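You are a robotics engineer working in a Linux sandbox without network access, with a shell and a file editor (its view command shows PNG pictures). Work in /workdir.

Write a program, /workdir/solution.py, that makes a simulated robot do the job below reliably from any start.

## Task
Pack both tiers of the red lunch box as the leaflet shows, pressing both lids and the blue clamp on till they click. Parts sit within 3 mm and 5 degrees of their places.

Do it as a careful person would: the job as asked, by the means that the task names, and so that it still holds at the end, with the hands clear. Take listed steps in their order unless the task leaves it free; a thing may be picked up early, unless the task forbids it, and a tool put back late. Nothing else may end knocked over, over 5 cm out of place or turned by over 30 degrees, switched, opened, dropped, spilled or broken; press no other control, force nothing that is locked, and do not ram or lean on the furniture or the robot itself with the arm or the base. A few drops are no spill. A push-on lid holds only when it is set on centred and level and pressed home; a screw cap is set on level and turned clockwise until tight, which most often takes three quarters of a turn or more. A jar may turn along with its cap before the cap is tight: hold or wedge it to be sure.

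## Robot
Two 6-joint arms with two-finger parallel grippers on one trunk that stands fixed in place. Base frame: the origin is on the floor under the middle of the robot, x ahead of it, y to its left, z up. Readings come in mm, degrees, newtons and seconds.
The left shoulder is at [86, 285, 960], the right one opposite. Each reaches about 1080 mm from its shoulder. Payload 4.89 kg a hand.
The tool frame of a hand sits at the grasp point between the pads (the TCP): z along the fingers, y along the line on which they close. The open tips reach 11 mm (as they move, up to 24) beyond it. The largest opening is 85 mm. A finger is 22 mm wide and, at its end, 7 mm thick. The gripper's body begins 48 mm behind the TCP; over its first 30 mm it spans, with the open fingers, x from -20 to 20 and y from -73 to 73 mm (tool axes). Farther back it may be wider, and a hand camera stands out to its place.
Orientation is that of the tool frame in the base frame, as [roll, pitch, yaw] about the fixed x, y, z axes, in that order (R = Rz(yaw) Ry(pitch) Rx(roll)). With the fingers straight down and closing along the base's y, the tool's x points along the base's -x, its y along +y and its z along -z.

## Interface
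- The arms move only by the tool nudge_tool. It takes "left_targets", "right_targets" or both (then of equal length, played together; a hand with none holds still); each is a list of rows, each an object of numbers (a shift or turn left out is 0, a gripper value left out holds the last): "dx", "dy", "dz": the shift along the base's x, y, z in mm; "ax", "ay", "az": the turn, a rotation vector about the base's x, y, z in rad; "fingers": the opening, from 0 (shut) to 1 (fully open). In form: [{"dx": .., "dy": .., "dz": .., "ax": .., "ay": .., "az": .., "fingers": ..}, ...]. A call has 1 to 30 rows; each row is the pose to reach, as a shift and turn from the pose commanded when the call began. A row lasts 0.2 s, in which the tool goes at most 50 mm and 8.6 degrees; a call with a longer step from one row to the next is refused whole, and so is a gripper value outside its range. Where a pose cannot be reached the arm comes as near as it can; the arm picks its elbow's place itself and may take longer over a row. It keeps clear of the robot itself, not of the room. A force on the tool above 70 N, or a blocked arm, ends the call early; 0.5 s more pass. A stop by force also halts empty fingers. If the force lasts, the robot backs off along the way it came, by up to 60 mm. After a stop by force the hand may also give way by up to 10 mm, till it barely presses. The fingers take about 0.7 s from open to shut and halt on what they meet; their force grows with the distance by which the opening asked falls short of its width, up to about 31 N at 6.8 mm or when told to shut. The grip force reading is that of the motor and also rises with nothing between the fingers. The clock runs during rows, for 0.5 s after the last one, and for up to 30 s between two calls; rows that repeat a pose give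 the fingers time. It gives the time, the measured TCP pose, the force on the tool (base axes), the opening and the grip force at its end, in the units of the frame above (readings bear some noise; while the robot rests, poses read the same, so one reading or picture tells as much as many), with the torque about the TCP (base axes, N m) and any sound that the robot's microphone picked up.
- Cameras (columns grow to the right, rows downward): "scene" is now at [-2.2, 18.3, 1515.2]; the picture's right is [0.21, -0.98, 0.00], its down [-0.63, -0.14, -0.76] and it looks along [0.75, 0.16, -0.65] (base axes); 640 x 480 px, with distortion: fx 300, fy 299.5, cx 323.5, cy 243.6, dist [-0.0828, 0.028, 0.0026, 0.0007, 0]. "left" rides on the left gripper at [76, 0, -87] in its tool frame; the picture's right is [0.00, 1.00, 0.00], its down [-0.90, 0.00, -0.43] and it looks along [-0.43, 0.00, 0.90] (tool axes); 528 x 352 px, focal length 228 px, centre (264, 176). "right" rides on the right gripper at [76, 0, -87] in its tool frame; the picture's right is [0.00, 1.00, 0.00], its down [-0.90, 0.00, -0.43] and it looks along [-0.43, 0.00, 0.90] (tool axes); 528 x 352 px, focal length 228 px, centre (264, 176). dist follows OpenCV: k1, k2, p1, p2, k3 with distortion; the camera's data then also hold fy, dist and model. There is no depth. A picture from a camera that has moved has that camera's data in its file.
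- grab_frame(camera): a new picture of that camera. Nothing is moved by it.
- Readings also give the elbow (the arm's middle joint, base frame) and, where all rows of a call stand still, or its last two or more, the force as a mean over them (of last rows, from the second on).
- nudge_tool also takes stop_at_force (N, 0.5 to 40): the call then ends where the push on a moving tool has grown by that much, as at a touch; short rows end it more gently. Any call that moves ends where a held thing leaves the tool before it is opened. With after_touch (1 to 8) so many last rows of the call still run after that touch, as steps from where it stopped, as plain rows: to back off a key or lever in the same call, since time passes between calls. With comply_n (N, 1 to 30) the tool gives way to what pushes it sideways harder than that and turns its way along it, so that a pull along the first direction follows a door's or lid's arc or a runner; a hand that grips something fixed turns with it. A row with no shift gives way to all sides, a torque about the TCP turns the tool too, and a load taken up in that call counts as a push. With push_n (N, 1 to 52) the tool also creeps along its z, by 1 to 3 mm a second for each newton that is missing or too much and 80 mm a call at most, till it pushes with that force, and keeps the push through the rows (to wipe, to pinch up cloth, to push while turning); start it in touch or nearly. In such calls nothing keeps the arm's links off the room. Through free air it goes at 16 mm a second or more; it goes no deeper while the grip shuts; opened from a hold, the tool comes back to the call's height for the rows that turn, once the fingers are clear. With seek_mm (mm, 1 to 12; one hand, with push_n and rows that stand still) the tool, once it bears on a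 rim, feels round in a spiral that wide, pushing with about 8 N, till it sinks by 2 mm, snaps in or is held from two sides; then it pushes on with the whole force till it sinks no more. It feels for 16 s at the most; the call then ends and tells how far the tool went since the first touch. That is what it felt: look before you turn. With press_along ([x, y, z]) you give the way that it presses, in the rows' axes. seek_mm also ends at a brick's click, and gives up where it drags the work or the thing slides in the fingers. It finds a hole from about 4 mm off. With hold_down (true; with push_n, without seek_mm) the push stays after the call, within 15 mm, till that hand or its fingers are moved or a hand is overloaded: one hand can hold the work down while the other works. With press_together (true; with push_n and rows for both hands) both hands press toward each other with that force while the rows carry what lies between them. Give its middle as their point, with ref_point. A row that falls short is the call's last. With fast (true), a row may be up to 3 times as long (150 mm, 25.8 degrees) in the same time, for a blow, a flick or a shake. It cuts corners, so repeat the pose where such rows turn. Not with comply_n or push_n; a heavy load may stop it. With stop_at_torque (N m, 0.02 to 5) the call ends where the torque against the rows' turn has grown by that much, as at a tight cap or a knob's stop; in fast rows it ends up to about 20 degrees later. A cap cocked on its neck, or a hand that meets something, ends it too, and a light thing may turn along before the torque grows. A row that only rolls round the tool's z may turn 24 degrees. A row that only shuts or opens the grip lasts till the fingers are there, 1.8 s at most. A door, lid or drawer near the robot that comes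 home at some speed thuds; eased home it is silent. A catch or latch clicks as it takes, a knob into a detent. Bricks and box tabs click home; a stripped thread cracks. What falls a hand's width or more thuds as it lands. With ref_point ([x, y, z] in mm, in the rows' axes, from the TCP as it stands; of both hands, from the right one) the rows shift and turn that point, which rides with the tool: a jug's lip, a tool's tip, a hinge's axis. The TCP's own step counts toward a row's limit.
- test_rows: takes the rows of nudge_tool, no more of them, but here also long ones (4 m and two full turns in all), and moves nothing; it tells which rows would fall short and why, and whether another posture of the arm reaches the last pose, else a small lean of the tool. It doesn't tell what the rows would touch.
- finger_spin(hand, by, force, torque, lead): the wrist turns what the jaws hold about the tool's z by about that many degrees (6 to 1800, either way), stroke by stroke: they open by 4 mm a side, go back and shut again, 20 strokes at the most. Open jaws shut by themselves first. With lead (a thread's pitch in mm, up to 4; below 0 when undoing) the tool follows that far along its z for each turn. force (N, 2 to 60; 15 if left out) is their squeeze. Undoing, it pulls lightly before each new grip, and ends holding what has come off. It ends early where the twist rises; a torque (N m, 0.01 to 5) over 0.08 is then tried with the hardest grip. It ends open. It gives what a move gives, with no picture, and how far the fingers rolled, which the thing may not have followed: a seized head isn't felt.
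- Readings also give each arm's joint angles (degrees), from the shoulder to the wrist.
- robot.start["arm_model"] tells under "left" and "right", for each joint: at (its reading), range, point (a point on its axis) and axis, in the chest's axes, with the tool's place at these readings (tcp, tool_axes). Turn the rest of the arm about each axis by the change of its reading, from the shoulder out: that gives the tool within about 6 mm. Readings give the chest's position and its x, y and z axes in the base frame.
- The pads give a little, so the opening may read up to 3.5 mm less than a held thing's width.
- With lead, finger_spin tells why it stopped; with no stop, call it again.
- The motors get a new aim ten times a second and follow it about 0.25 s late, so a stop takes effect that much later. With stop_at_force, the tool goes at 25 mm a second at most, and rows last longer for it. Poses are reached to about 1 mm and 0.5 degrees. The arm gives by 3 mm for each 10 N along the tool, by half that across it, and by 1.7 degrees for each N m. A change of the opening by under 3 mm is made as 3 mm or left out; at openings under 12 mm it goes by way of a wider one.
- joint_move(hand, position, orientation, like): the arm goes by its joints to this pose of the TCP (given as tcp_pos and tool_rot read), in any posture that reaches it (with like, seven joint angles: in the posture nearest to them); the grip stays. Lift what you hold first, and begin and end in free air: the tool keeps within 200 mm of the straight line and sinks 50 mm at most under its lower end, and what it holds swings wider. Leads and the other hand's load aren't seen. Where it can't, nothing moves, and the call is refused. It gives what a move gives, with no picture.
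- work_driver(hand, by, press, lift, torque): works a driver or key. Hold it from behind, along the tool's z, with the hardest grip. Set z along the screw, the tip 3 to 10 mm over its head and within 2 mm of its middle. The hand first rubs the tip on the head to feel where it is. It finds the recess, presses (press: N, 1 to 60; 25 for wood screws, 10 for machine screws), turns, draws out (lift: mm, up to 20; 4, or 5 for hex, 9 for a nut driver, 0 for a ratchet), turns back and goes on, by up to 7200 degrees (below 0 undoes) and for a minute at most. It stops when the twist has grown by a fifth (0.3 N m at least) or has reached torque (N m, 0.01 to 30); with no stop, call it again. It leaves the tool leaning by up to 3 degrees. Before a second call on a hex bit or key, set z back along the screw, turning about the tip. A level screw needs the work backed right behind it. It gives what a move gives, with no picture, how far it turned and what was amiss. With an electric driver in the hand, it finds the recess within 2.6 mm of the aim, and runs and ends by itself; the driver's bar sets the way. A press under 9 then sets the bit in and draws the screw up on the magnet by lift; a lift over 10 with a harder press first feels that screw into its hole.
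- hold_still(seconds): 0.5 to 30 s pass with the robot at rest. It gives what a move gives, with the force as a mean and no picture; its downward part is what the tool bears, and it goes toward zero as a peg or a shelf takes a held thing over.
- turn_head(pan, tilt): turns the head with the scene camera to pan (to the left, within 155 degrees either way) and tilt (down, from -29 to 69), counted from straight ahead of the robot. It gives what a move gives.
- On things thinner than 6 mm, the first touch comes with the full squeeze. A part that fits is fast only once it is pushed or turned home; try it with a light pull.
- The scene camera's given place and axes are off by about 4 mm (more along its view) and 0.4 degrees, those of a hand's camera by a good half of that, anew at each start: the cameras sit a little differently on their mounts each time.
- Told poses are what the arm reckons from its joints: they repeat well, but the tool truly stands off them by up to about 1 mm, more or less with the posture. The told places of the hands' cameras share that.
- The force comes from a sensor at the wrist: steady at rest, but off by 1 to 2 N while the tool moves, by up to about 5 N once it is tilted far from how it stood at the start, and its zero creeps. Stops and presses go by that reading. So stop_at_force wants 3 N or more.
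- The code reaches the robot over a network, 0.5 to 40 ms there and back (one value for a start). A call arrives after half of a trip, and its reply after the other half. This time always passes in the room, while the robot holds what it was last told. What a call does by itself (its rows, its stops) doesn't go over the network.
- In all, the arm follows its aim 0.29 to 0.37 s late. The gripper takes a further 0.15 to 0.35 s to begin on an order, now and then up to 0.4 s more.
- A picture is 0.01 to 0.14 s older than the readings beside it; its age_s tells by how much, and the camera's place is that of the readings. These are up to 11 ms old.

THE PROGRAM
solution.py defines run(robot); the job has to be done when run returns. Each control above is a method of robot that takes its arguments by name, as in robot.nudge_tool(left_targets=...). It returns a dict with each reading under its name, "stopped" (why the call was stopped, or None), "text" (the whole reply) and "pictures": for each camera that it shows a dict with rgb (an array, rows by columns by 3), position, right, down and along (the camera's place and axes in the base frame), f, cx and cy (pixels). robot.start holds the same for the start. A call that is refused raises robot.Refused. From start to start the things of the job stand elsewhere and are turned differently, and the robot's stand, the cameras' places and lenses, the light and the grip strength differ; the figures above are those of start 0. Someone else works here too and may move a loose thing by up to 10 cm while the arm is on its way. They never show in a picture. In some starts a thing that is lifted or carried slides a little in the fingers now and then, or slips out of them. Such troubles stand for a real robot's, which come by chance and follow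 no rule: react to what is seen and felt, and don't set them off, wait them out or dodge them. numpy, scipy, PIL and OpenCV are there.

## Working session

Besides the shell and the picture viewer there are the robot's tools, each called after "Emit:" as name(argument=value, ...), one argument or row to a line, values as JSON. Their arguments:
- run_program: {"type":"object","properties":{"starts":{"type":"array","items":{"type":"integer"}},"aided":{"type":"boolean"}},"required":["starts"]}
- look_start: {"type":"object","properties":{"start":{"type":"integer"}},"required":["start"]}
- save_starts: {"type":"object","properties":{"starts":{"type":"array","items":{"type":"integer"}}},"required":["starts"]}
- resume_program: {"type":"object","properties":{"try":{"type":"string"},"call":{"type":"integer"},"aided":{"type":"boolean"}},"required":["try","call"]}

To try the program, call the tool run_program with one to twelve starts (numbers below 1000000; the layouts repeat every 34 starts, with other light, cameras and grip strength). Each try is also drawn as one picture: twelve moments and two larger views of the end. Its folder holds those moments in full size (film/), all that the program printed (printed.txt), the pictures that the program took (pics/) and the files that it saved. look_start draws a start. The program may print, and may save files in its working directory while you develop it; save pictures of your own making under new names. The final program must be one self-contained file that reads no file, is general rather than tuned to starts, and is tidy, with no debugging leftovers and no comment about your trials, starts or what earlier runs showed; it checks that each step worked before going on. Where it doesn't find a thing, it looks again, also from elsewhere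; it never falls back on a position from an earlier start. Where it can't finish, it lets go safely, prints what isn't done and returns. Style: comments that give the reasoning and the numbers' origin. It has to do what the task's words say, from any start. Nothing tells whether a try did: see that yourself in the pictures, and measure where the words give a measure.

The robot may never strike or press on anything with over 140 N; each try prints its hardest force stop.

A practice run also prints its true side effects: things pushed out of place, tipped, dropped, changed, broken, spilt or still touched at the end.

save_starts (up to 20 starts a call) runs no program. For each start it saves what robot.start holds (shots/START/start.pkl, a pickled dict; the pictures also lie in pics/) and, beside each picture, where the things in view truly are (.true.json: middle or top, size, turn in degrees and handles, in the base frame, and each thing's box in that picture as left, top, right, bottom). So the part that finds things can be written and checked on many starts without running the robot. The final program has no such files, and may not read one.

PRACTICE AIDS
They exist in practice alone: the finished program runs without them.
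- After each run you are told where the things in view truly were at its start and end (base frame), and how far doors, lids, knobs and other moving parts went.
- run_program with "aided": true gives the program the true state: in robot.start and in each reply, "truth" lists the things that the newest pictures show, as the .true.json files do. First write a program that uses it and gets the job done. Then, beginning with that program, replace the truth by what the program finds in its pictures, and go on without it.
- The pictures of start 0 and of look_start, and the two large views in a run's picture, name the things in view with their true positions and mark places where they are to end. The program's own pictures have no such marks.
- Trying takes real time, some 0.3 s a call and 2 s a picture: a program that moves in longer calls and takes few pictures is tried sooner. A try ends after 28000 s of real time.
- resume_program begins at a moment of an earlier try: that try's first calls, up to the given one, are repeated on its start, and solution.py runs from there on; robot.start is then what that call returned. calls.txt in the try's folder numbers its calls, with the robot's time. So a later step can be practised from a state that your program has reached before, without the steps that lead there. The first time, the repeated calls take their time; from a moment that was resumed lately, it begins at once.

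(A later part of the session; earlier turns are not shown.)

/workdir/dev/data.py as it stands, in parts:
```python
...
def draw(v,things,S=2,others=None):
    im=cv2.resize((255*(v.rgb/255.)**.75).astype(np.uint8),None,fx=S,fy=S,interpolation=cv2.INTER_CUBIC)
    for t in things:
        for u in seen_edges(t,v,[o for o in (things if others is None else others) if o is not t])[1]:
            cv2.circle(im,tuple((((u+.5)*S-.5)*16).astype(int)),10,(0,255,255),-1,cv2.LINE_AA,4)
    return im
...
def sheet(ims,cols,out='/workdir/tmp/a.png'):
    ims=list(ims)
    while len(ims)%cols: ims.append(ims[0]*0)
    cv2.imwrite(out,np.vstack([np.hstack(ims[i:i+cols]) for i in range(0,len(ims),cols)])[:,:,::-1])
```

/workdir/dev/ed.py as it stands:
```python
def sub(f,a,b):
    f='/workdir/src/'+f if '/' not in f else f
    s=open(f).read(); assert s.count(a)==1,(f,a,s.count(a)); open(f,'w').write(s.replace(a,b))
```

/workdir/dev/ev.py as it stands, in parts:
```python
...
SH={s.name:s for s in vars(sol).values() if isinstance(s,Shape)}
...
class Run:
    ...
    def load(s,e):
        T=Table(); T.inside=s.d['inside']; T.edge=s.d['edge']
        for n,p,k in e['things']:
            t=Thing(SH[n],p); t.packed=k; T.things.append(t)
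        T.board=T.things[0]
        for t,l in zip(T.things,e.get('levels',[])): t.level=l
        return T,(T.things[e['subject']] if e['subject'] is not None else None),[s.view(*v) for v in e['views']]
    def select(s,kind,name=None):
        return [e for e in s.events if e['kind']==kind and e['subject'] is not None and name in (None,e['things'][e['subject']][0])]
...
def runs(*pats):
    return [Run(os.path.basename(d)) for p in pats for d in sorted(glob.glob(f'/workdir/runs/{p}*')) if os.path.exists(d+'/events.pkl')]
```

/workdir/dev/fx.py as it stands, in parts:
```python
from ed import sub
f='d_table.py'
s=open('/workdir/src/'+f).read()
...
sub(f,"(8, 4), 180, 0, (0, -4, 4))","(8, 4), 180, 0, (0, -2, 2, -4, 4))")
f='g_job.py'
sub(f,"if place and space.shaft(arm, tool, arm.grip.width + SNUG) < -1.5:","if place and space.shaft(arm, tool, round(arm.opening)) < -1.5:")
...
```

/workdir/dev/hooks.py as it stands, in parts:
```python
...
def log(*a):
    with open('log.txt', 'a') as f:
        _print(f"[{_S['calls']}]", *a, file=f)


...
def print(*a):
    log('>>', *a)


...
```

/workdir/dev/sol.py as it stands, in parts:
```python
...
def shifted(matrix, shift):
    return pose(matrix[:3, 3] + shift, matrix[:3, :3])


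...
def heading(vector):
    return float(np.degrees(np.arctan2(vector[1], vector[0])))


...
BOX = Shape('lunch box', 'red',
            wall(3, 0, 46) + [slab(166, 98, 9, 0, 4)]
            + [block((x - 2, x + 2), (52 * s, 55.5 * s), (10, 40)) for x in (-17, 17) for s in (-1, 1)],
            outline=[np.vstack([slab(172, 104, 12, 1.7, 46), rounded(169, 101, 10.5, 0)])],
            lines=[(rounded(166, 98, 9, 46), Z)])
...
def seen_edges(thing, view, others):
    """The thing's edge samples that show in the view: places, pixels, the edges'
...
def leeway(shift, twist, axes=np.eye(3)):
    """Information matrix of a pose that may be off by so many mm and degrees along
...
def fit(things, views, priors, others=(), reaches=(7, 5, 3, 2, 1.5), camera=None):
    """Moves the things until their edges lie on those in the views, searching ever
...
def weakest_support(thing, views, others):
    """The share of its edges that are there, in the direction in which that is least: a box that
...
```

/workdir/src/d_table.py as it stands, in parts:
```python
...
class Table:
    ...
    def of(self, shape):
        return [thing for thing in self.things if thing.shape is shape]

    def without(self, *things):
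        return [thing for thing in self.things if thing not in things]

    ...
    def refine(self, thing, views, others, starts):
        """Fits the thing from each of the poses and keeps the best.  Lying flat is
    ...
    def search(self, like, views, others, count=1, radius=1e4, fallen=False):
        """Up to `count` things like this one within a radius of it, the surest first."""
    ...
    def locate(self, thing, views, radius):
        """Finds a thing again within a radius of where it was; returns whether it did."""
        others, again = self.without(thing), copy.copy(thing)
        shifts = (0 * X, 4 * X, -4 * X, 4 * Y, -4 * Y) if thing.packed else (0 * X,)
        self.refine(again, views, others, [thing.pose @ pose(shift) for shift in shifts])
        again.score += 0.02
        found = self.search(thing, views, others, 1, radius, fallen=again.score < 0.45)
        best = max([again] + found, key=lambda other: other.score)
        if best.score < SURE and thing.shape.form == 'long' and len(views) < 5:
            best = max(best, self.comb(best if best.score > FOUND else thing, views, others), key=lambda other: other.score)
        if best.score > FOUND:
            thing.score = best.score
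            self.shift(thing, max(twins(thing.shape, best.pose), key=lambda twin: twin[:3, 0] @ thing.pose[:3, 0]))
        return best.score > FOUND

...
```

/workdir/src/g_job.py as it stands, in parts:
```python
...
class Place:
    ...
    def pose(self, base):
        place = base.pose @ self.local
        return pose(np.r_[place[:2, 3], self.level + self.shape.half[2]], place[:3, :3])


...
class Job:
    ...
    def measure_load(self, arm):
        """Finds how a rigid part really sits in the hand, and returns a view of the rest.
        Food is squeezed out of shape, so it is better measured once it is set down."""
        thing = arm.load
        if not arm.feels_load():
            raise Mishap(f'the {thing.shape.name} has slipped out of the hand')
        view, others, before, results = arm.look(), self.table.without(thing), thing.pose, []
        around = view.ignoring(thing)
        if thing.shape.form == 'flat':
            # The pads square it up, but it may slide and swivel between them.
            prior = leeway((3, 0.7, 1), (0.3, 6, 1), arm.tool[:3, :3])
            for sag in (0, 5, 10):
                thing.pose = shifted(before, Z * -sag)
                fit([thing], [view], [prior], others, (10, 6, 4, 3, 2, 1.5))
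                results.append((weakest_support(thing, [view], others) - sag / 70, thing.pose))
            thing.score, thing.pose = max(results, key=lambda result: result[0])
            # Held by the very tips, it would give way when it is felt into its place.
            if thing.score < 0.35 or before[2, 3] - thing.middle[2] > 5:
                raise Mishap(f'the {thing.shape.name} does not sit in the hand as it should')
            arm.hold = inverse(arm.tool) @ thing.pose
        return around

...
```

```bash
cd /workdir/dev; python lg.py 033_start112 466 945 | cut -c1-200; cat ev.py | head -70; cat e16.py | head -30
```

```text
== 033_start112
[466] feel at [ 1.8 -0.4 -0.3] above 4.0 lever [-81.3 7.6] F 3.8 -> [ 0.2 0.4 -1. ]
[478] feel at [ 0.5 0.8 -0.8] above 3.8 lever [-82.7 -11.9] F 4.8 -> [ 0.4 -0.2 1.1]
[497] press from 3.1: False 2.6/3N/0.3 1.7/4N/0.4 1.7/10N/0.4 1.6/14N/0.4 1.6/16N/0.4 1.7/20N/0.3 1.7/23N/0.2 1.6/26N/0.2 1.5/30N/0.2 0.2/32N/0.2 -0.0/36N/0.1 0.2/0N/0.1
[497] feel at [ 0.9 -0.6 1.2] above 3.1 lever [0. 0.] F 0.0 -> [-1.9 -0.9 0.2]
[515] press from 0.3: False 0.2/4N/0.2 0.2/8N/0.2 0.1/12N/0.2 0.1/15N/0.2 0.1/19N/0.2 0.1/23N/0.2 -0.0/27N/0.2 -0.1/31N/0.3 -0.1/35N/0.2 -0.2/38N/0.2 0.2/1N/0.1
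[515] feel at [-1.4 -0.8 0.2] above 0.3 lever [0. 0.] F 0.0 -> [ 0.3 0.1 -2. ]
[533] press from 1.4: False 1.3/4N/0.2 1.3/8N/0.2 1.3/11N/0.2 1.4/16N/0.2 1.3/19N/0.2 1.4/23N/0.1 1.4/27N/0.1 1.3/32N/0.1 1.3/35N/0.1 1.3/38N/0.1 1.2/-0N/0.1
[533] feel at [ 0.2 0.7 -2.2] above 1.4 lever [0. 0.] F 0.0 -> [-0.1 0.8 -4.4]
[545] feel at [-0.5 1. -4.6] above 3.8 lever [40.1 -3.8] F 6.6 -> [0.1 0.4 1.3]
[564] press from 3.1: False 3.0/4N/0.1 3.0/8N/0.1 3.0/12N/0.1 2.9/15N/0.1 2.9/19N/0.1 2.8/23N/0.1 2.8/26N/0.2 2.8/31N/0.2 2.7/34N/0.2 2.6/38N/0.2 2.7/40N/0.2 2.4/-1N/0.1
[564] feel at [0. 0.9 1.3] above 3.1 lever [0. 0.] F 0.0 -> [ 2.3 -0.4 0.2]
[582] press from 0.7: False 0.2/5N/0.4 -0.1/10N/0.4 -0.1/14N/0.4 -0.1/16N/0.4 -0.2/20N/0.3 -0.2/24N/0.4 -0.2/28N/0.3 -0.1/32N/0.3 -0.1/36N/0.4 -0.1/39N/0.3 -0.0/3N/0.3
[582] feel at [ 2.3 -0.2 0.1] above 0.7 lever [0. 0.] F 0.0 -> [ 2.4 -0.1 3.1]
[601] press from 3.3: False 3.2/3N/0.2 3.1/8N/0.2 3.1/11N/0.2 3.1/15N/0.1 3.1/19N/0.1 2.9/23N/0.1 2.9/25N/0.1 2.8/29N/0.1 2.7/32N/0.1 2.7/36N/0.1 2.6/40N/0.1 2.8/1N/0.1
[601] feel at [2.2 0.1 2.9] above 3.3 lever [0. 0.] F 0.0 -> [-1.3 0.5 -1.6]
[619] press from 1.4: False 0.6/3N/0.2 0.3/6N/0.4 -0.0/9N/0.4 -0.2/12N/0.4 -0.2/16N/0.4 -0.3/20N/0.3 -0.3/23N/0.4 -0.3/27N/0.4 -0.4/31N/0.3 -0.4/35N/0.3 0.6/1N/0.2
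[619] feel at [-1.4 1.1 -1.3] above 1.4 lever [0. 0.] F 0.0 -> [-0.1 0.6 -3.2]
[638] press from 3.0: False 2.9/4N/0.1 2.9/6N/0.1 2.8/10N/0.2 0.2/9N/0.2 0.1/13N/0.3 0.1/17N/0.3 0.1/20N/0.3 0.1/25N/0.3 -0.0/26N/0.2 -0.0/31N/0.3 -0.4/35N/0.3 0.3/1N/0.3
[638] feel at [-0.4 1.3 -3.3] above 3.0 lever [0. 0.] F 0.0 -> [ 4.7 1.3 -0.1]
[650] feel at [ 4.4 1.4 -0.5] above 3.8 lever [48.5 50.9] F 3.1 -> [-2.3 0.8 0. ]
[652] >> Trying again: the white lid does not go in.
[655] let go at bottom 0.1 F [-0.9 0.4 -0.4] opening 6.0>22.0
[663] locate white lid r15 True at [672.3 557.2 740.5] s0.76 moved 0.6 (no truth) 
[663] MOVE white lid left -> place c0.0 g0.0 w6 lean 0>0 tilt 0>0
[670] close w6.0 True 6.0/24.0 
[678] in hand s0.52 shift [-0.3 -0.5 -0.1] turn [-0. 0.3 0. ] opening 6.0 (no truth)
[678] follow lunch box s0.75 moved [0.8 0. 0. ] -2.48 err [-0.3 -1.1 -0. ] yaw 0.0 tilt 0/0
[690] feel at [ 0.4 0.1 -0.2] above 3.9 lever [-87.6 -8. ] F 3.1 -> [ 0.3 -0.1 0.6]
[702] feel at [0.4 0.2 0.7] above 3.8 lever [-71.6 -22.8] F 3.3 -> [ 1.5 0.5 -0.1]
[714] feel at [1.4 0.5 0.2] above 3.9 lever [-42.3 13.9] F 3.9 -> [ 0. 0.3 -1.2]
[726] feel at [ 0.2 0.5 -1.3] above 3.8 lever [ -6.5 -10.4] F 3.8 -> [-0.1 0.4 1.7]
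[738] feel at [0.2 0.1 1.8] above 4.0 lever [ -3.5 -38.5] F 3.8 -> [-0.9 1.1 -0.1]
[750] feel at [-0.8 1.7 -0.2] above 4.0 lever [-66.8 -3.1] F 4.8 -> [ 2.5 -0.2 0. ]
[769] press from 3.2: False 2.2/3N/0.2 1.8/6N/0.2 1.8/9N/0.2 1.7/13N/0.1 1.7/17N/0.2 1.8/20N/0.1 1.8/24N/0.1 1.8/28N/0.1 1.5/32N/0.2 -0.0/33N/0.2 -0.1/36N/0.1 -0.1/1N/0.0
[769] feel at [2. 0.2 0.4] above 3.2 lever [0. 0.] F 0.0 -> [ 1.2 0.5 -0.7]
[787] press from 0.3: False -0.0/6N/0.3 -0.0/8N/0.2 -0.0/12N/0.2 -0.0/15N/0.2 -0.1/20N/0.2 -0.1/23N/0.2 -0.3/28N/0.2 -0.3/32N/0.1 -0.4/35N/0.1 -0.4/39N/0.1 -0.3/2N/0.1
[787] feel at [ 0.5 0.1 -0.6] above 0.3 lever [0. 0.] F 0.0 -> [ 0.2 0.2 -3.3]
[806] press from 3.1: False 3.0/3N/0.1 2.2/5N/0.2 1.1/7N/0.3 0.9/10N/0.4 0.8/15N/0.4 0.8/18N/0.3 0.8/22N/0.2 0.8/26N/0.3 1.0/30N/0.2 1.0/34N/0.2 1.0/38N/0.2 1.0/0N/0.2
[806] feel at [ 0.5 0.5 -3.1] above 3.1 lever [0. 0.] F 0.0 -> [ 0.8 -0. 2.9]
[825] press from 3.3: False 3.2/4N/0.2 3.2/8N/0.2 2.9/12N/0.2 2.8/16N/0.2 2.7/19N/0.1 2.8/21N/0.2 2.7/25N/0.1 2.7/29N/0.1 2.4/32N/0.1 2.4/36N/0.1 2.4/40N/0.1 3.0/2N/0.2
[825] feel at [0.5 0.2 2.9] above 3.3 lever [0. 0.] F 0.0 -> [-0.3 0.2 1.3]
[843] press from 2.8: False 2.8/4N/0.2 2.7/8N/0.1 2.7/12N/0.0 2.7/15N/0.0 2.6/19N/0.1 2.6/23N/0.1 2.6/27N/0.1 2.5/30N/0.1 2.4/34N/0.2 2.3/38N/0.1 2.3/0N/0.1
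[843] feel at [-0.6 0.8 1.4] above 2.8 lever [0. 0.] F 0.0 -> [-0.6 0.1 -4.9]
[862] press from 2.8: False 2.7/4N/0.1 2.7/8N/0.0 2.6/12N/0.0 2.7/16N/0.1 2.7/19N/0.0 2.6/23N/0.1 2.5/27N/0.1 2.5/31N/0.1 2.6/34N/0.1 2.6/36N/0.1 2.2/40N/0.1 2.7/1N/0.1
[862] feel at [-0.2 -0.1 -4.7] above 2.8 lever [0. 0.] F 0.0 -> [ 2.2 0.8 -0.3]
[880] press from 0.8: False 0.3/3N/0.2 -0.0/6N/0.4 -0.5/10N/0.5 -0.5/12N/0.4 -0.5/16N/0.4 -0.5/20N/0.4 -0.6/24N/0.4 -0.3/28N/0.3 -0.3/32N/0.4 -0.4/36N/0.3 -0.0/1N/0.2
[880] feel at [ 2.4 1.2 -0.3] above 0.8 lever [0. 0.] F 0.0 -> [ 0.6 0.5 -2.2]
[899] press from 2.8: False 2.7/5N/0.1 2.6/8N/0.1 0.1/6N/0.4 -0.2/9N/0.3 -0.3/14N/0.3 -0.3/17N/0.4 -0.3/21N/0.4 -0.3/26N/0.3 -0.4/29N/0.3 -0.4/34N/0.3 -0.4/37N/0.3 0.2/2N/0.2
[899] feel at [ 0.5 0.3 -2.2] above 2.8 lever [0. 0.] F 0.0 -> [-3. -1.3 0.6]
[901] >> Trying again: the white lid does not go in.
[904] let go at bottom -0.0 F [-0.6 0.1 -0.8] opening 6.0>22.0
[913] locate white lid r15 True at [665.4 556.1 740.5] s0.90 moved 6.9 (no truth) 
[913] MOVE white lid left -> place c1.7 g0.0 w6 lean 0>0 tilt 0>0
[920] close w6.0 True 6.0/23.9 
[928] in hand s0.67 shift [ 0.6 -0.5 -0.1] turn [-0. 0.6 -0. ] opening 6.0 (no truth)
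[928] follow lunch box s0.72 moved [ 1.4 0.1 -0. ] -2.27 err [ 0.1 -1. -0. ] yaw -0.2 tilt 0/0
[939] ! snap 
[940] press from 0.3: True 0.2/7N/0.2 0.1/11N/0.2 0.1/15N/0.2 -1.0/17N/0.1 -1.0/3N/0.2
[940] let go at bottom 39.5 F [-1.1 0.1 3. ] opening 6.0>22.0
from data import *
np.set_printoptions(suppress=True, precision=2, linewidth=200)
SH={s.name:s for s in vars(sol).values() if isinstance(s,Shape)}
NAME = {'lunch box': BOX, 'box divider': DIVIDER, 'side dish tier': TIER, 'rice roll': ROLL, 'sesame toast finger': TOAST, 'salad cup': SALAD, 'stew cup': STEW, 'omelette slice': OMELETTE, 'small sausage': SAUSAGE, 'cherry tomato': TOMATO, 'broccoli floret': BROCCOLI}
class Run:
    def __init__(s,name):
        s.dir=f'/workdir/runs/{name}'; s.name=name; s.d=pickle.load(open(s.dir+'/events.pkl','rb')); s.cams={}
        for k,v in s.d['cameras'].items():
            c=Camera.__new__(Camera); c.__dict__.update(v); s.cams[k]=c
        s.events=s.d['events']
        files=sorted((f for f in glob.glob(s.dir+'/pics/*.png') if not os.path.basename(f).startswith('000')),key=lambda f:int(os.path.basename(f).split('_')[0]))
        grabs=[int(l.split()[0]) for l in open(s.dir+'/calls.txt') if 'grab_frame' in l]
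        s.files=dict(zip(grabs[::-1],files[::-1]))
    def view(s,n,side,tool,op):
        v=View(cv2.imread(s.files[n])[:,:,::-1].copy(),s.cams[side],tool,op); v.number=n; return v
    def load(s,e):
        T=Table(); T.inside=s.d['inside']; T.edge=s.d['edge']
        for n,p,k in e['things']:
            t=Thing(SH[n],p); t.packed=k; T.things.append(t)
        T.board=T.things[0]
        for t,l in zip(T.things,e.get('levels',[])): t.level=l
        return T,(T.things[e['subject']] if e['subject'] is not None else None),[s.view(*v) for v in e['views']]
    def select(s,kind,name=None):
        return [e for e in s.events if e['kind']==kind and e['subject'] is not None and name in (None,e['things'][e['subject']][0])]
def true(e,thing):
    c=[t for t in e['truth'] if NAME.get(t['name']) is thing.shape]
    return min(c,key=lambda t:length(thing.middle-t['centre'])) if c else None
def runs(*pats):
    return [Run(os.path.basename(d)) for p in pats for d in sorted(glob.glob(f'/workdir/runs/{p}*')) if os.path.exists(d+'/events.pkl')]
from ev import *
def raw(v,t,size,m):
    c=v.project(t.middle); h=t.shape.radius*m*v.focal/((t.middle-v.eye)@v.axes[2])+3; S=size/2/h
    A=np.array([[S,0,size/2-c[0]*S],[0,S,size/2-c[1]*S]]); return cv2.warpAffine((255*(v.rgb/255.)**.6).astype(np.uint8),A,(size,size),flags=cv2.INTER_CUBIC)
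if __name__=='__main__':
  ims=[]
  for r in runs('024_start3'):
    E=r.select('locate','broccoli')
    for e in (E[:2]+E[-3:] if '39' in r.name else E[:4]):
        T,t,vs=r.load(e); T.locate(t,vs,15); ims+=[raw(v,t,200,1.3) for v in vs][:3]
  sheet(ims,6)
```

```bash
cd /workdir/dev; cat data.py | head -60; cat > e39.py <<'E'
from e16 import *
r=Run('033_start112'); ims=[]
for e in r.select('load','white lid'):
    T,t,vs=r.load(e); v=vs[0]
    fit([t],[v],[leeway((3,0.7,1),(0.3,6,1),v.tool[:3,:3])],T.without(t),(10,6,4,3,2,1.5))
    im=draw(v,[t,T.of(BOX)[0]],T.things) if False else None
    print(e['call'],t.pose[:3,3],heading(t.pose[:3,0]),heading(v.tool[:3,0]),T.of(BOX)[0].middle,heading(T.of(BOX)[0].pose[:3,0]))
    a=cv2.resize(v.rgb,None,fx=1.5,fy=1.5,interpolation=cv2.INTER_CUBIC)
    _,px,*_=seen_edges(t,v,T.without(t))
    for p in px: cv2.circle(a,tuple(((p+.5)*1.5).astype(int)),1,(255,0,255),-1)
    ims.append(a)
cv2.imwrite('/workdir/tmp/a.png',np.vstack([np.hstack(ims[:2]),np.hstack([ims[2],ims[2]*0])])[:,:,::-1])
E
python e39.py
```

```text
import sys,pickle,glob,time,cv2,numpy as np
import os
src=''.join(open(f).read() for f in sorted(glob.glob('/workdir/src/*.py')))
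if not os.path.exists("/workdir/dev/sol.py") or open("/workdir/dev/sol.py").read()!=src: open("/workdir/dev/sol.py","w").write(src)
from sol import *
import sol
def mkview(f,cam):
    p=pickle.load(open(f,'rb')); v=View(p['rgb'],cam,pose(p['tcp'],p['R']),p['w']); v.picture=p; v.name=os.path.basename(f)[:-4]; return v
def mkcam(f):
    p=pickle.load(open(f,'rb')); return Camera(p,pose(p['tcp'],p['R']))
def survey(s):
    cams={k:mkcam(f'/workdir/runs/008_start{s}/sv_{k}_0.pkl') for k in ('left','right')}; vs=[]
    for k in cams:
        l=[mkview(f'/workdir/runs/008_start{s}/sv_{k}_{i}.pkl',cams[k]) for i in range(10)]
        g=np.vstack([v.greys()[1] for v in l]); cams[k].balance=np.median(g/g.mean(1,keepdims=True),0).astype(np.float32); vs+=l
    return cams,vs,pickle.load(open(f'/workdir/runs/008_start{s}/scene.pkl','rb'))['truth']
def draw(v,things,S=2,others=None):
    im=cv2.resize((255*(v.rgb/255.)**.75).astype(np.uint8),None,fx=S,fy=S,interpolation=cv2.INTER_CUBIC)
    for t in things:
        for u in seen_edges(t,v,[o for o in (things if others is None else others) if o is not t])[1]:
            cv2.circle(im,tuple((((u+.5)*S-.5)*16).astype(int)),10,(0,255,255),-1,cv2.LINE_AA,4)
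    return im
def crop(v,t,things,size=200,margin=1.25):
    c=v.project(t.middle); h=t.shape.radius*margin*v.focal/((t.middle-v.eye)@v.axes[2])+3; S=size/2/h
    A=np.array([[S,0,size/2-c[0]*S],[0,S,size/2-c[1]*S]]); im=cv2.warpAffine((255*(v.rgb/255.)**.75).astype(np.uint8),A,(size,size),flags=cv2.INTER_CUBIC)
    for u in seen_edges(t,v,[o for o in things if o is not t])[1]: cv2.circle(im,tuple(((u*S+A[:,2])*16).astype(int)),10,(0,255,255),-1,cv2.LINE_AA,4)
    return im
def sheet(ims,cols,out='/workdir/tmp/a.png'):
    ims=list(ims)
    while len(ims)%cols: ims.append(ims[0]*0)
    cv2.imwrite(out,np.vstack([np.hstack(ims[i:i+cols]) for i in range(0,len(ims),cols)])[:,:,::-1])
430 [775.76 217.68 806.68] -89.5831226259748 90.40000000000002 [775.29 218.07 752.98] -89.28991122152348
678 [775.72 218.06 806.76] -89.54098038060317 90.5 [775.86 217.91 752.98] -89.50053753491684
928 [776.55 217.82 807.11] -91.79652197099942 88.2 [776.68 217.91 752.98] -91.97995574576622
```

View /workdir/tmp/a.png

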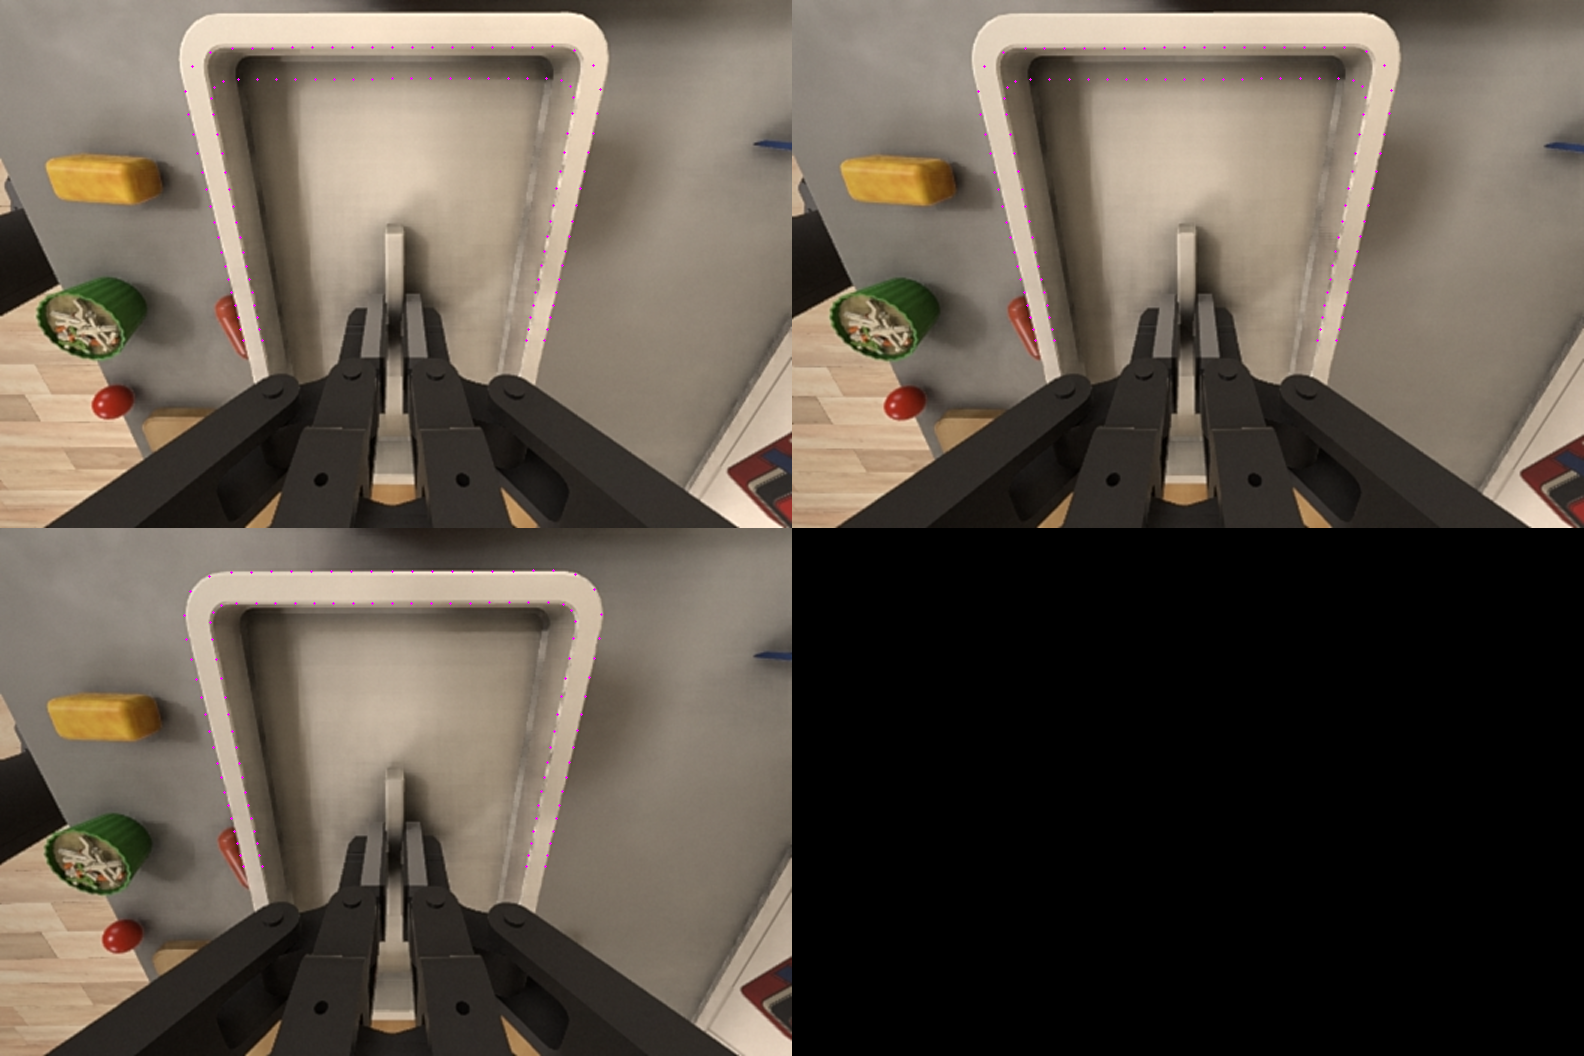

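```bash
cd /workdir/dev; cat > /tmp/p.py <<'E'
from ed import sub
sub('d_table.py', """        shifts = (0 * X, 4 * X, -4 * X, 4 * Y, -4 * Y) if thing.packed else (0 * X,)
        self.refine(again, views, others, [thing.pose @ pose(shift) for shift in shifts])
""", """        # An edge may be taken for one beside it: the other side of a rim, or a neighbour's.
        step = 6 if thing.shape.form == 'flat' else 4 * thing.packed
        self.refine(again, views, others, [thing.pose @ pose(step * way) for way in (0 * X, X, -X, Y, -Y) if step or not way.any()])
""")
sub('g_job.py', """            for sag in (0, 5, 10):
                thing.pose = shifted(before, Z * -sag)
                fit([thing], [view], [prior], others, (10, 6, 4, 3, 2, 1.5))
                results.append((weakest_support(thing, [view], others) - sag / 70, thing.pose))
""", """            for slide, sag in ((0, 0), (-6, 0), (6, 0), (0, 5), (0, 10)):
                thing.pose = shifted(before, arm.tool[:3, 0] * slide - Z * sag)
                fit([thing], [view], [prior], others, (10, 6, 4, 3, 2, 1.5))
                results.append((weakest_support(thing, [view], others) - (abs(slide) + sag) / 70, thing.pose))
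""")
E
PYTHONPATH=. python /tmp/p.py
cat > e40.py <<'E'
from e16 import *
import sys
for r in runs(*sys.argv[1:]):
    for e in r.select('load'):
        if SH[e['things'][e['subject']][0]].form!='flat': continue
        T,t,vs=r.load(e); v=vs[0]; before=t.pose; others=T.without(t); out=[]
        prior = leeway((3, 0.7, 1), (0.3, 6, 1), v.tool[:3, :3])
        for slide, sag in ((0, 0), (-6, 0), (6, 0), (0, 5), (0, 10)):
            t.pose = shifted(before, v.tool[:3, 0] * slide - Z * sag)
            fit([t], [v], [prior], others, (10, 6, 4, 3, 2, 1.5))
            out.append((weakest_support(t, [v], others) - (abs(slide) + sag) / 70, v.tool[:3,:3].T@(t.middle-before[:3,3])))
        k=int(np.argmax([o[0] for o in out]))
        if k or out[k][0]<0.55: print(r.name,e['call'],t.shape.name,k,' '.join(f'{s:.2f}{d.round(1)}' for s,d in out))
E
(python e40.py 031 > /tmp/o1 &  python e40.py 033 > /tmp/o2; wait); cat /tmp/o1 /tmp/o2; nproc
```

```text
031_start102 1079 red lid 0 0.55[ 0.9 -0.3 -0.8] 0.45[-2.9 -0.2 -0.5] 0.45[ 6.3 -0.2 -0.7] 0.45[1.4 0.1 3.5] 0.21[2.2 0.1 9.3]
031_start102 1108 clamp 0 0.53[-4.  -0.6  3.9] 0.40[-4.5 -0.6  3.2] 0.31[-3.5  0.2  1.9] 0.47[-4.8  0.3  7. ] 0.19[0.5 0.3 8.4]
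031_start103 418 upper tier 3 0.68[-0.4  0.1  2.1] 0.45[-6.6  0.1  2.1] 0.38[2.5 0.  2.1] 0.76[-0.1  0.1  5.1] 0.56[0.2 0.2 8.2]
031_start103 1294 clamp 0 0.54[1.6 0.1 1.8] 0.31[-1.2 -0.3 -0.1] 0.48[1.9 0.1 2.4] 0.49[1.9 0.1 5.5] 0.42[1.9 0.1 8.4]
031_start104 971 red lid 2 0.46[-0.   0.1 -0.2] 0.38[-4.8  0.1  0.1] 0.55[ 7.8  0.3 -0.7] 0.41[1.1 0.4 3.5] 0.27[ 2.8 -0.   9.3]
031_start106 1143 red lid 0 0.50[ 0.1 -0.   1.1] 0.42[-5.9 -0.   1.2] 0.44[ 5.  -0.   1.1] 0.43[-0.3  0.   1.3] 0.36[-0.9  0.   1.5]
031_start106 1171 clamp 0 0.55[-1.8  0.1  0.2] 0.47[-1.8  0.1  0.2] 0.21[6.3 0.1 0.1] 0.46[-2.2  0.   3.9] 0.20[-1.6 -0.   9.1]
031_start107 957 red lid 0 0.53[ 1.2 -0.2 -0.8] 0.35[-2.2 -0.2  0.4] 0.25[ 6.9  0.2 -1.9] 0.35[0.4 0.7 1.3] 0.13[-2.1  1.4  8.3]
031_start107 990 clamp 0 0.49[ 0.4 -0.1  0.2] 0.43[ 0.2 -0.2  0.4] 0.34[ 5.6 -0.2 -0.6] 0.40[-0.1 -0.1  3.4] 0.25[-0.8 -0.   9. ]
031_start109 1050 clamp 3 0.42[-2.9 -0.1  0.8] 0.37[-3.4  1.   2.8] 0.33[-2.7 -0.1  0.7] 0.52[-4.1 -0.3  7.1] 0.29[-3.5 -0.1  9.4]
031_start110 1099 clamp 3 0.40[-4.1  0.4  2.4] 0.32[-4.5  0.4  1. ] 0.31[-3.4  0.3  1.8] 0.47[-4.5  0.6  7.6] 0.23[ 0.3  0.9 10.5]
033_start111 1035 red lid 0 0.54[ 0.7 -0.1  0. ] 0.46[-3.2  0.1 -0.1] 0.42[ 6.3  0.2 -0.1] 0.45[ 0.9 -0.5  3.6] 0.36[ 1.4 -0.4  9.1]
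033_start112 430 white lid 2 0.49[-0.2 -0.5 -0.2] 0.19[-6.9 -0.5  0. ] 0.59[ 6.5 -0.5 -0.1] 0.39[-1.7 -0.5  0.4] 0.36[-0.5 -0.9 12.7]
033_start112 678 white lid 2 0.52[-0.3 -0.5 -0. ] 0.10[-4.4 -0.4  0. ] 0.59[ 6.4 -0.4  0.1] 0.41[-1.7 -0.4  0.6] 0.39[-0.5 -0.8 12.8]
033_start113 398 upper tier 3 0.60[0.7 0.  0.3] 0.42[-5.5  0.2  0.6] 0.43[3.4 0.1 0.3] 0.73[0.2 0.2 0.8] 0.43[ 1.7  0.2 10. ]
033_start113 1027 clamp 3 0.49[-2.7 -0.9  2.6] 0.44[-2.5 -1.   3.4] 0.30[-2.6 -0.4  1.2] 0.54[-4.1  0.2  6.5] 0.31[-3.7 -0.   8.3]
033_start114 77 lunch box 3 0.53[-1.8 -0.3 -0.7] 0.30[-3.4 -0.2  1.8] 0.31[ 5.6 -0.2  0.7] 0.69[ 0.5 -0.4  1.9] 0.25[ 1.3 -0.3  9.7]
033_start119 121 divider 0 0.55[ 0.9  0.  -0.5] 0.43[ 0.6  0.1 -0.3] 0.35[ 6.7  0.  -0. ] 0.35[-0.2  0.   4.7] 0.21[-1.3  0.1  9.8]
033_start119 1073 red lid 0 0.50[0.  0.1 0.6] 0.42[-6.   0.1  0.7] 0.45[5.4 0.1 0.6] 0.43[-0.2  0.1  0.8] 0.36[-0.2  0.2  1.1]
033_start119 1102 clamp 0 0.54[0.3 0.3 0.7] 0.46[0.3 0.3 0.7] 0.39[3.3 0.  1.8] 0.43[1.1 0.  3.4] 0.29[1.  0.3 8.2]
033_start120 423 upper tier 3 0.56[0.4 0.1 0.8] 0.40[-3.4  0.2 -1.4] 0.00[6.2 0.1 0.5] 0.69[-0.1  0.3  1.4] 0.31[2.2 0.2 9.4]
033_start120 1131 clamp 3 0.37[-3.6 -0.1  0.4] 0.29[-3.6 -0.   0.2] 0.28[-3.5 -0.1  0.4] 0.41[-5.   0.2  6.9] 0.18[-4.5  0.2  8.8]
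033_start120 1149 clamp 3 0.48[ 0.8 -0.3  1.1] 0.25[-9.2 -0.3  0.4] 0.29[ 3.  -0.3  0.8] 0.51[0.9 0.1 6.6] 0.46[0.7 0.3 9.5]
2
```

```bash
cd /workdir/dev; python lg.py 031_start104 950 1030 | cut -c1-200; cat > e39.py <<'E'
from e16 import *
import sys
ims=[]
for a in sys.argv[1:]:
    n,c=a.split(':'); r=Run(n); e=[e for e in r.select('load') if e['call']==int(c)][0]
    T,t,vs=r.load(e); v=vs[0]
    fit([t],[v],[leeway((3,0.7,1),(0.3,6,1),v.tool[:3,:3])],T.without(t),(10,6,4,3,2,1.5))
    a=(255*(v.rgb/255.)**.7).astype(np.uint8)
    _,px,*_=seen_edges(t,v,T.without(t))
    for p in px: cv2.circle(a,tuple((p*16).astype(int)),12,(0,255,255),-1,cv2.LINE_AA,4)
    ims.append(a)
sheet(ims,2)
E
python e39.py 031_start104:971 033_start119:1073 031_start107:957 033_start120:1149
```

```text
== 031_start104
[950] follow upper tier s0.71 moved [-0.3 -0.4 0. ] -0.04 err [ 0.2 -1.8 0.1] yaw -0.3 tilt 0/0
[950] locate tomato r15 True at [735.1 140.6 804.5] s0.48 moved 0.9 err [ 1.1 -1.4 0.5] yaw 0.0 tilt 0/0 
[950] check tomato ok [-0.7 -0.1 -0.1] turn 0.0 TRUE [-0.5 -1.3 -0. ] tilt 0
[957] locate red lid r15 True at [1018.5 621.7 740.7] s0.76 moved 0.8 (no truth) 
[957] MOVE red lid left -> place c1.8 g0.5 w26 lean 10>10 tilt 0>0
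[964] close w26.0 True 25.9/21.9 
[971] in hand s0.45 shift [-0.1 0.2 -0.2] turn [ 0. -0.5 0.3] opening 25.9 (no truth)
[971] follow upper tier s0.68 moved [-1.3 2.3 0. ] 0.07 err [-1.1 0.6 0.1] yaw -0.3 tilt 0/0
[982] ! snap 
[983] press from -0.7: True -1.0/6N/0.1 -1.1/10N/0.1 -0.9/13N/0.2 -2.0/15N/0.1 -1.8/3N/0.1
[983] let go at bottom 93.9 F [0.4 0.9 2.6] opening 25.9>42.0
[990] locate clamp r15 True at [1000.9 394.1 787.5] s0.62 moved 0.4 (no truth) 
[990] MOVE clamp left -> place c6.4 g1.1 w8 lean 20>20 tilt 0>0
[996] close w8.0 True 8.0/22.1 
[999] in hand s0.61 shift [-0.8 0.2 0.8] turn [ 0.2 1.3 -0.5] opening 8.0 (no truth)
[999] follow red lid s0.51 moved [-0.9 0.5 -0. ] 0.48 (no truth)
[1013] ! snap 
[1014] press from 0.9: True 0.7/6N/0.3 0.6/9N/0.3 0.4/13N/0.4 -0.8/14N/0.4 -0.5/2N/0.3
[1014] let go at bottom 13.9 F [2.1 0.5 1.8] opening 8.0>14.0
[1016] >> The lunch box is packed and closed.
[1017] END 1987.2 pics 197 real 871 cpu 163
```

View /workdir/tmp/a.png

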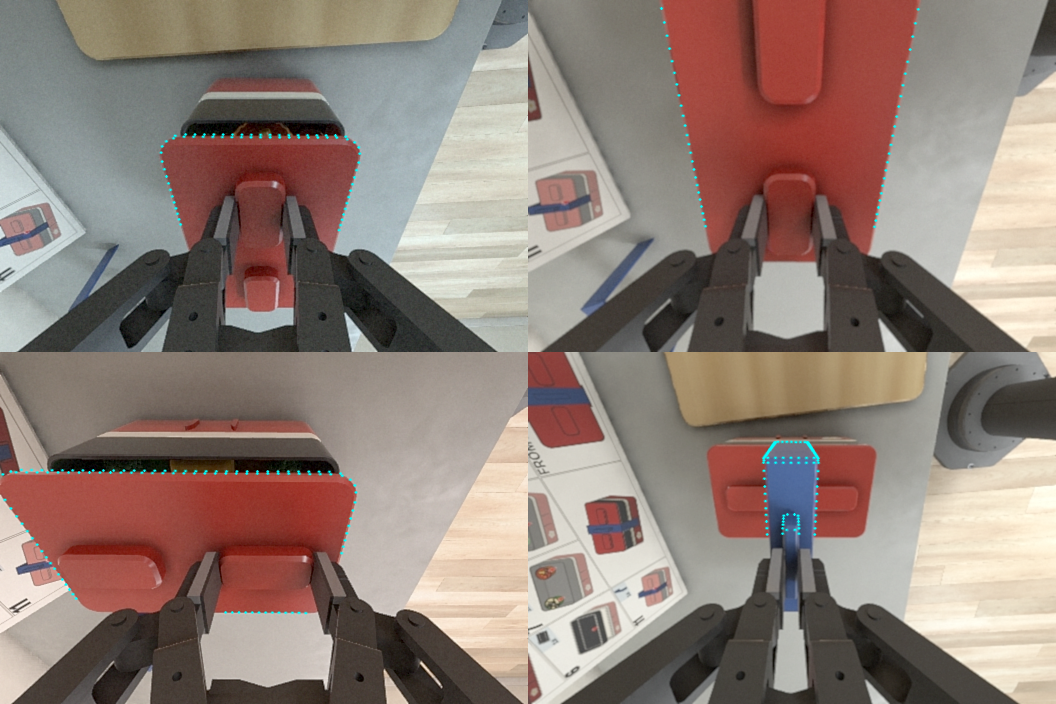

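```bash
cd /workdir/dev; cat > /tmp/p.py <<'E'
from ed import sub
sub('g_job.py', """            for slide, sag in ((0, 0), (-6, 0), (6, 0), (0, 5), (0, 10)):
                thing.pose = shifted(before, arm.tool[:3, 0] * slide - Z * sag)
                fit([thing], [view], [prior], others, (10, 6, 4, 3, 2, 1.5))
                results.append((weakest_support(thing, [view], others) - (abs(slide) + sag) / 70, thing.pose))
""","""            for sag in (0, 5, 10):
                thing.pose = shifted(before, Z * -sag)
                fit([thing], [view], [prior], others, (10, 6, 4, 3, 2, 1.5))
                results.append((weakest_support(thing, [view], others) - sag / 70, thing.pose))
""")
E
PYTHONPATH=. python /tmp/p.py
cat > st_press.py <<'E'
import glob,re,sys
rows={}
for p in sys.argv[1:]:
  for f in sorted(glob.glob(f'/workdir/runs/{p}*/log.txt')):
    name=None;n=0
    for l in open(f):
        m=re.search(r'MOVE (.*?) (left|right) .* (w\d+) lean \d+>(\d+)',l)
        if m: name=m[1]; w=m[3]+'/'+m[4]; n=0
        if 'feel at' in l: n+=1
        m=re.search(r'press from (\S+): (\w+) ?(.*)',l)
        if m and '033_start112' not in f:
            st=[(float(a),float(b)) for a,b in re.findall(r'(-?[\d.]+)/(-?\d+)N',m[3])]
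            at8=next((a for a,b in st if b>=7),None)
            rows.setdefault(name,[]).append(f"{m[1]}>{at8}@{max([b for a,b in st]+[0]):.0f}{'' if m[2]=='True' else 'FAIL'}{'*%d'%n if n else ''}")
for k,v in rows.items(): print(k,' '.join(v))
E
python st_press.py 028 029 030 031 033; grep -h "feel at" /workdir/runs/03[013]*/log.txt | grep -v "lever \[0. 0.\]" | awk '{for(i=1;i<=NF;i++) if($i=="above") printf "%s ", $(i+1)}'
```

```text
divider 1.3>0.8@8*1 0.3>None@6*1 1.5>0.4@7 1.2>0.7@8*2 0.0>None@5 1.5>0.8@9*3 0.4>None@6 1.0>0.9@8 0.6>0.1@7 -0.7>None@5 0.7>-0.1@8 5.1>4.5@8*1 0.2>None@6*1 0.5>None@6 1.0>0.6@8 0.7>None@6*1 0.3>None@6
white lid 0.9>0.8@21 0.3>-0.1@16 0.1>0.1@17 1.5>0.7@18 0.8>0.6@17 0.4>0.3@21 0.4>0.2@17 -0.0>-0.2@18 0.5>0.4@20 -0.4>-0.6@19 0.6>0.4@19 0.8>0.6@19 0.5>0.3@21 -0.1>-0.3@16 1.0>0.9@19 0.5>0.3@21 0.1>-0.4@14
upper tier 0.1>None@5 0.2>None@6 -0.2>None@5 0.6>0.6@7 0.4>None@5 0.1>0.0@7 -0.3>-0.3@9 0.1>0.0@8 0.4>None@6 -0.4>-0.9@8 0.2>0.1@8 -0.2>None@6 0.5>0.4@8 3.2>3.1@8 0.2>0.1@8 -0.6>None@6 0.0>None@6
red lid 1.1>-0.2@16 1.5>-0.4@17 -0.7>-1.1@15 0.3>-0.6@14 1.2>0.2@21 1.5>-0.1@15 0.2>0.0@15 0.3>-0.0@16 0.5>-0.1@16 0.1>-0.3@18 0.6>0.4@16 1.6>0.1@13 0.4>0.2@20 0.5>-0.9@19 -0.4>-0.7@16 0.4>-0.1@18 0.2>-0.3@17
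clamp 1.2>1.0@18 6.2>6.0@17 0.9>0.6@14 2.1>1.8@18 2.0>1.8@14 1.8>1.7@18 3.7>3.5@18 2.1>1.9@18 1.5>1.1@15 1.5>1.3@17 1.5>1.3@15 2.0>1.8@17 2.1>1.9@16 1.4>1.1@15 2.0>1.7@17 1.7>1.5@19 1.2>1.0@17
41.3 88.2 87.9 24.1 23.8 24.1 23.8 23.7 23.5 24.2 23.6 23.7 23.4 23.5 23.4 31.2 41.0 40.8 41.0 30.7 33.2 4.2 3.9 4.0 3.8 3.8 3.8 3.9 3.8 3.9 3.8 4.0 4.0 42.0 30.9 41.0 
```

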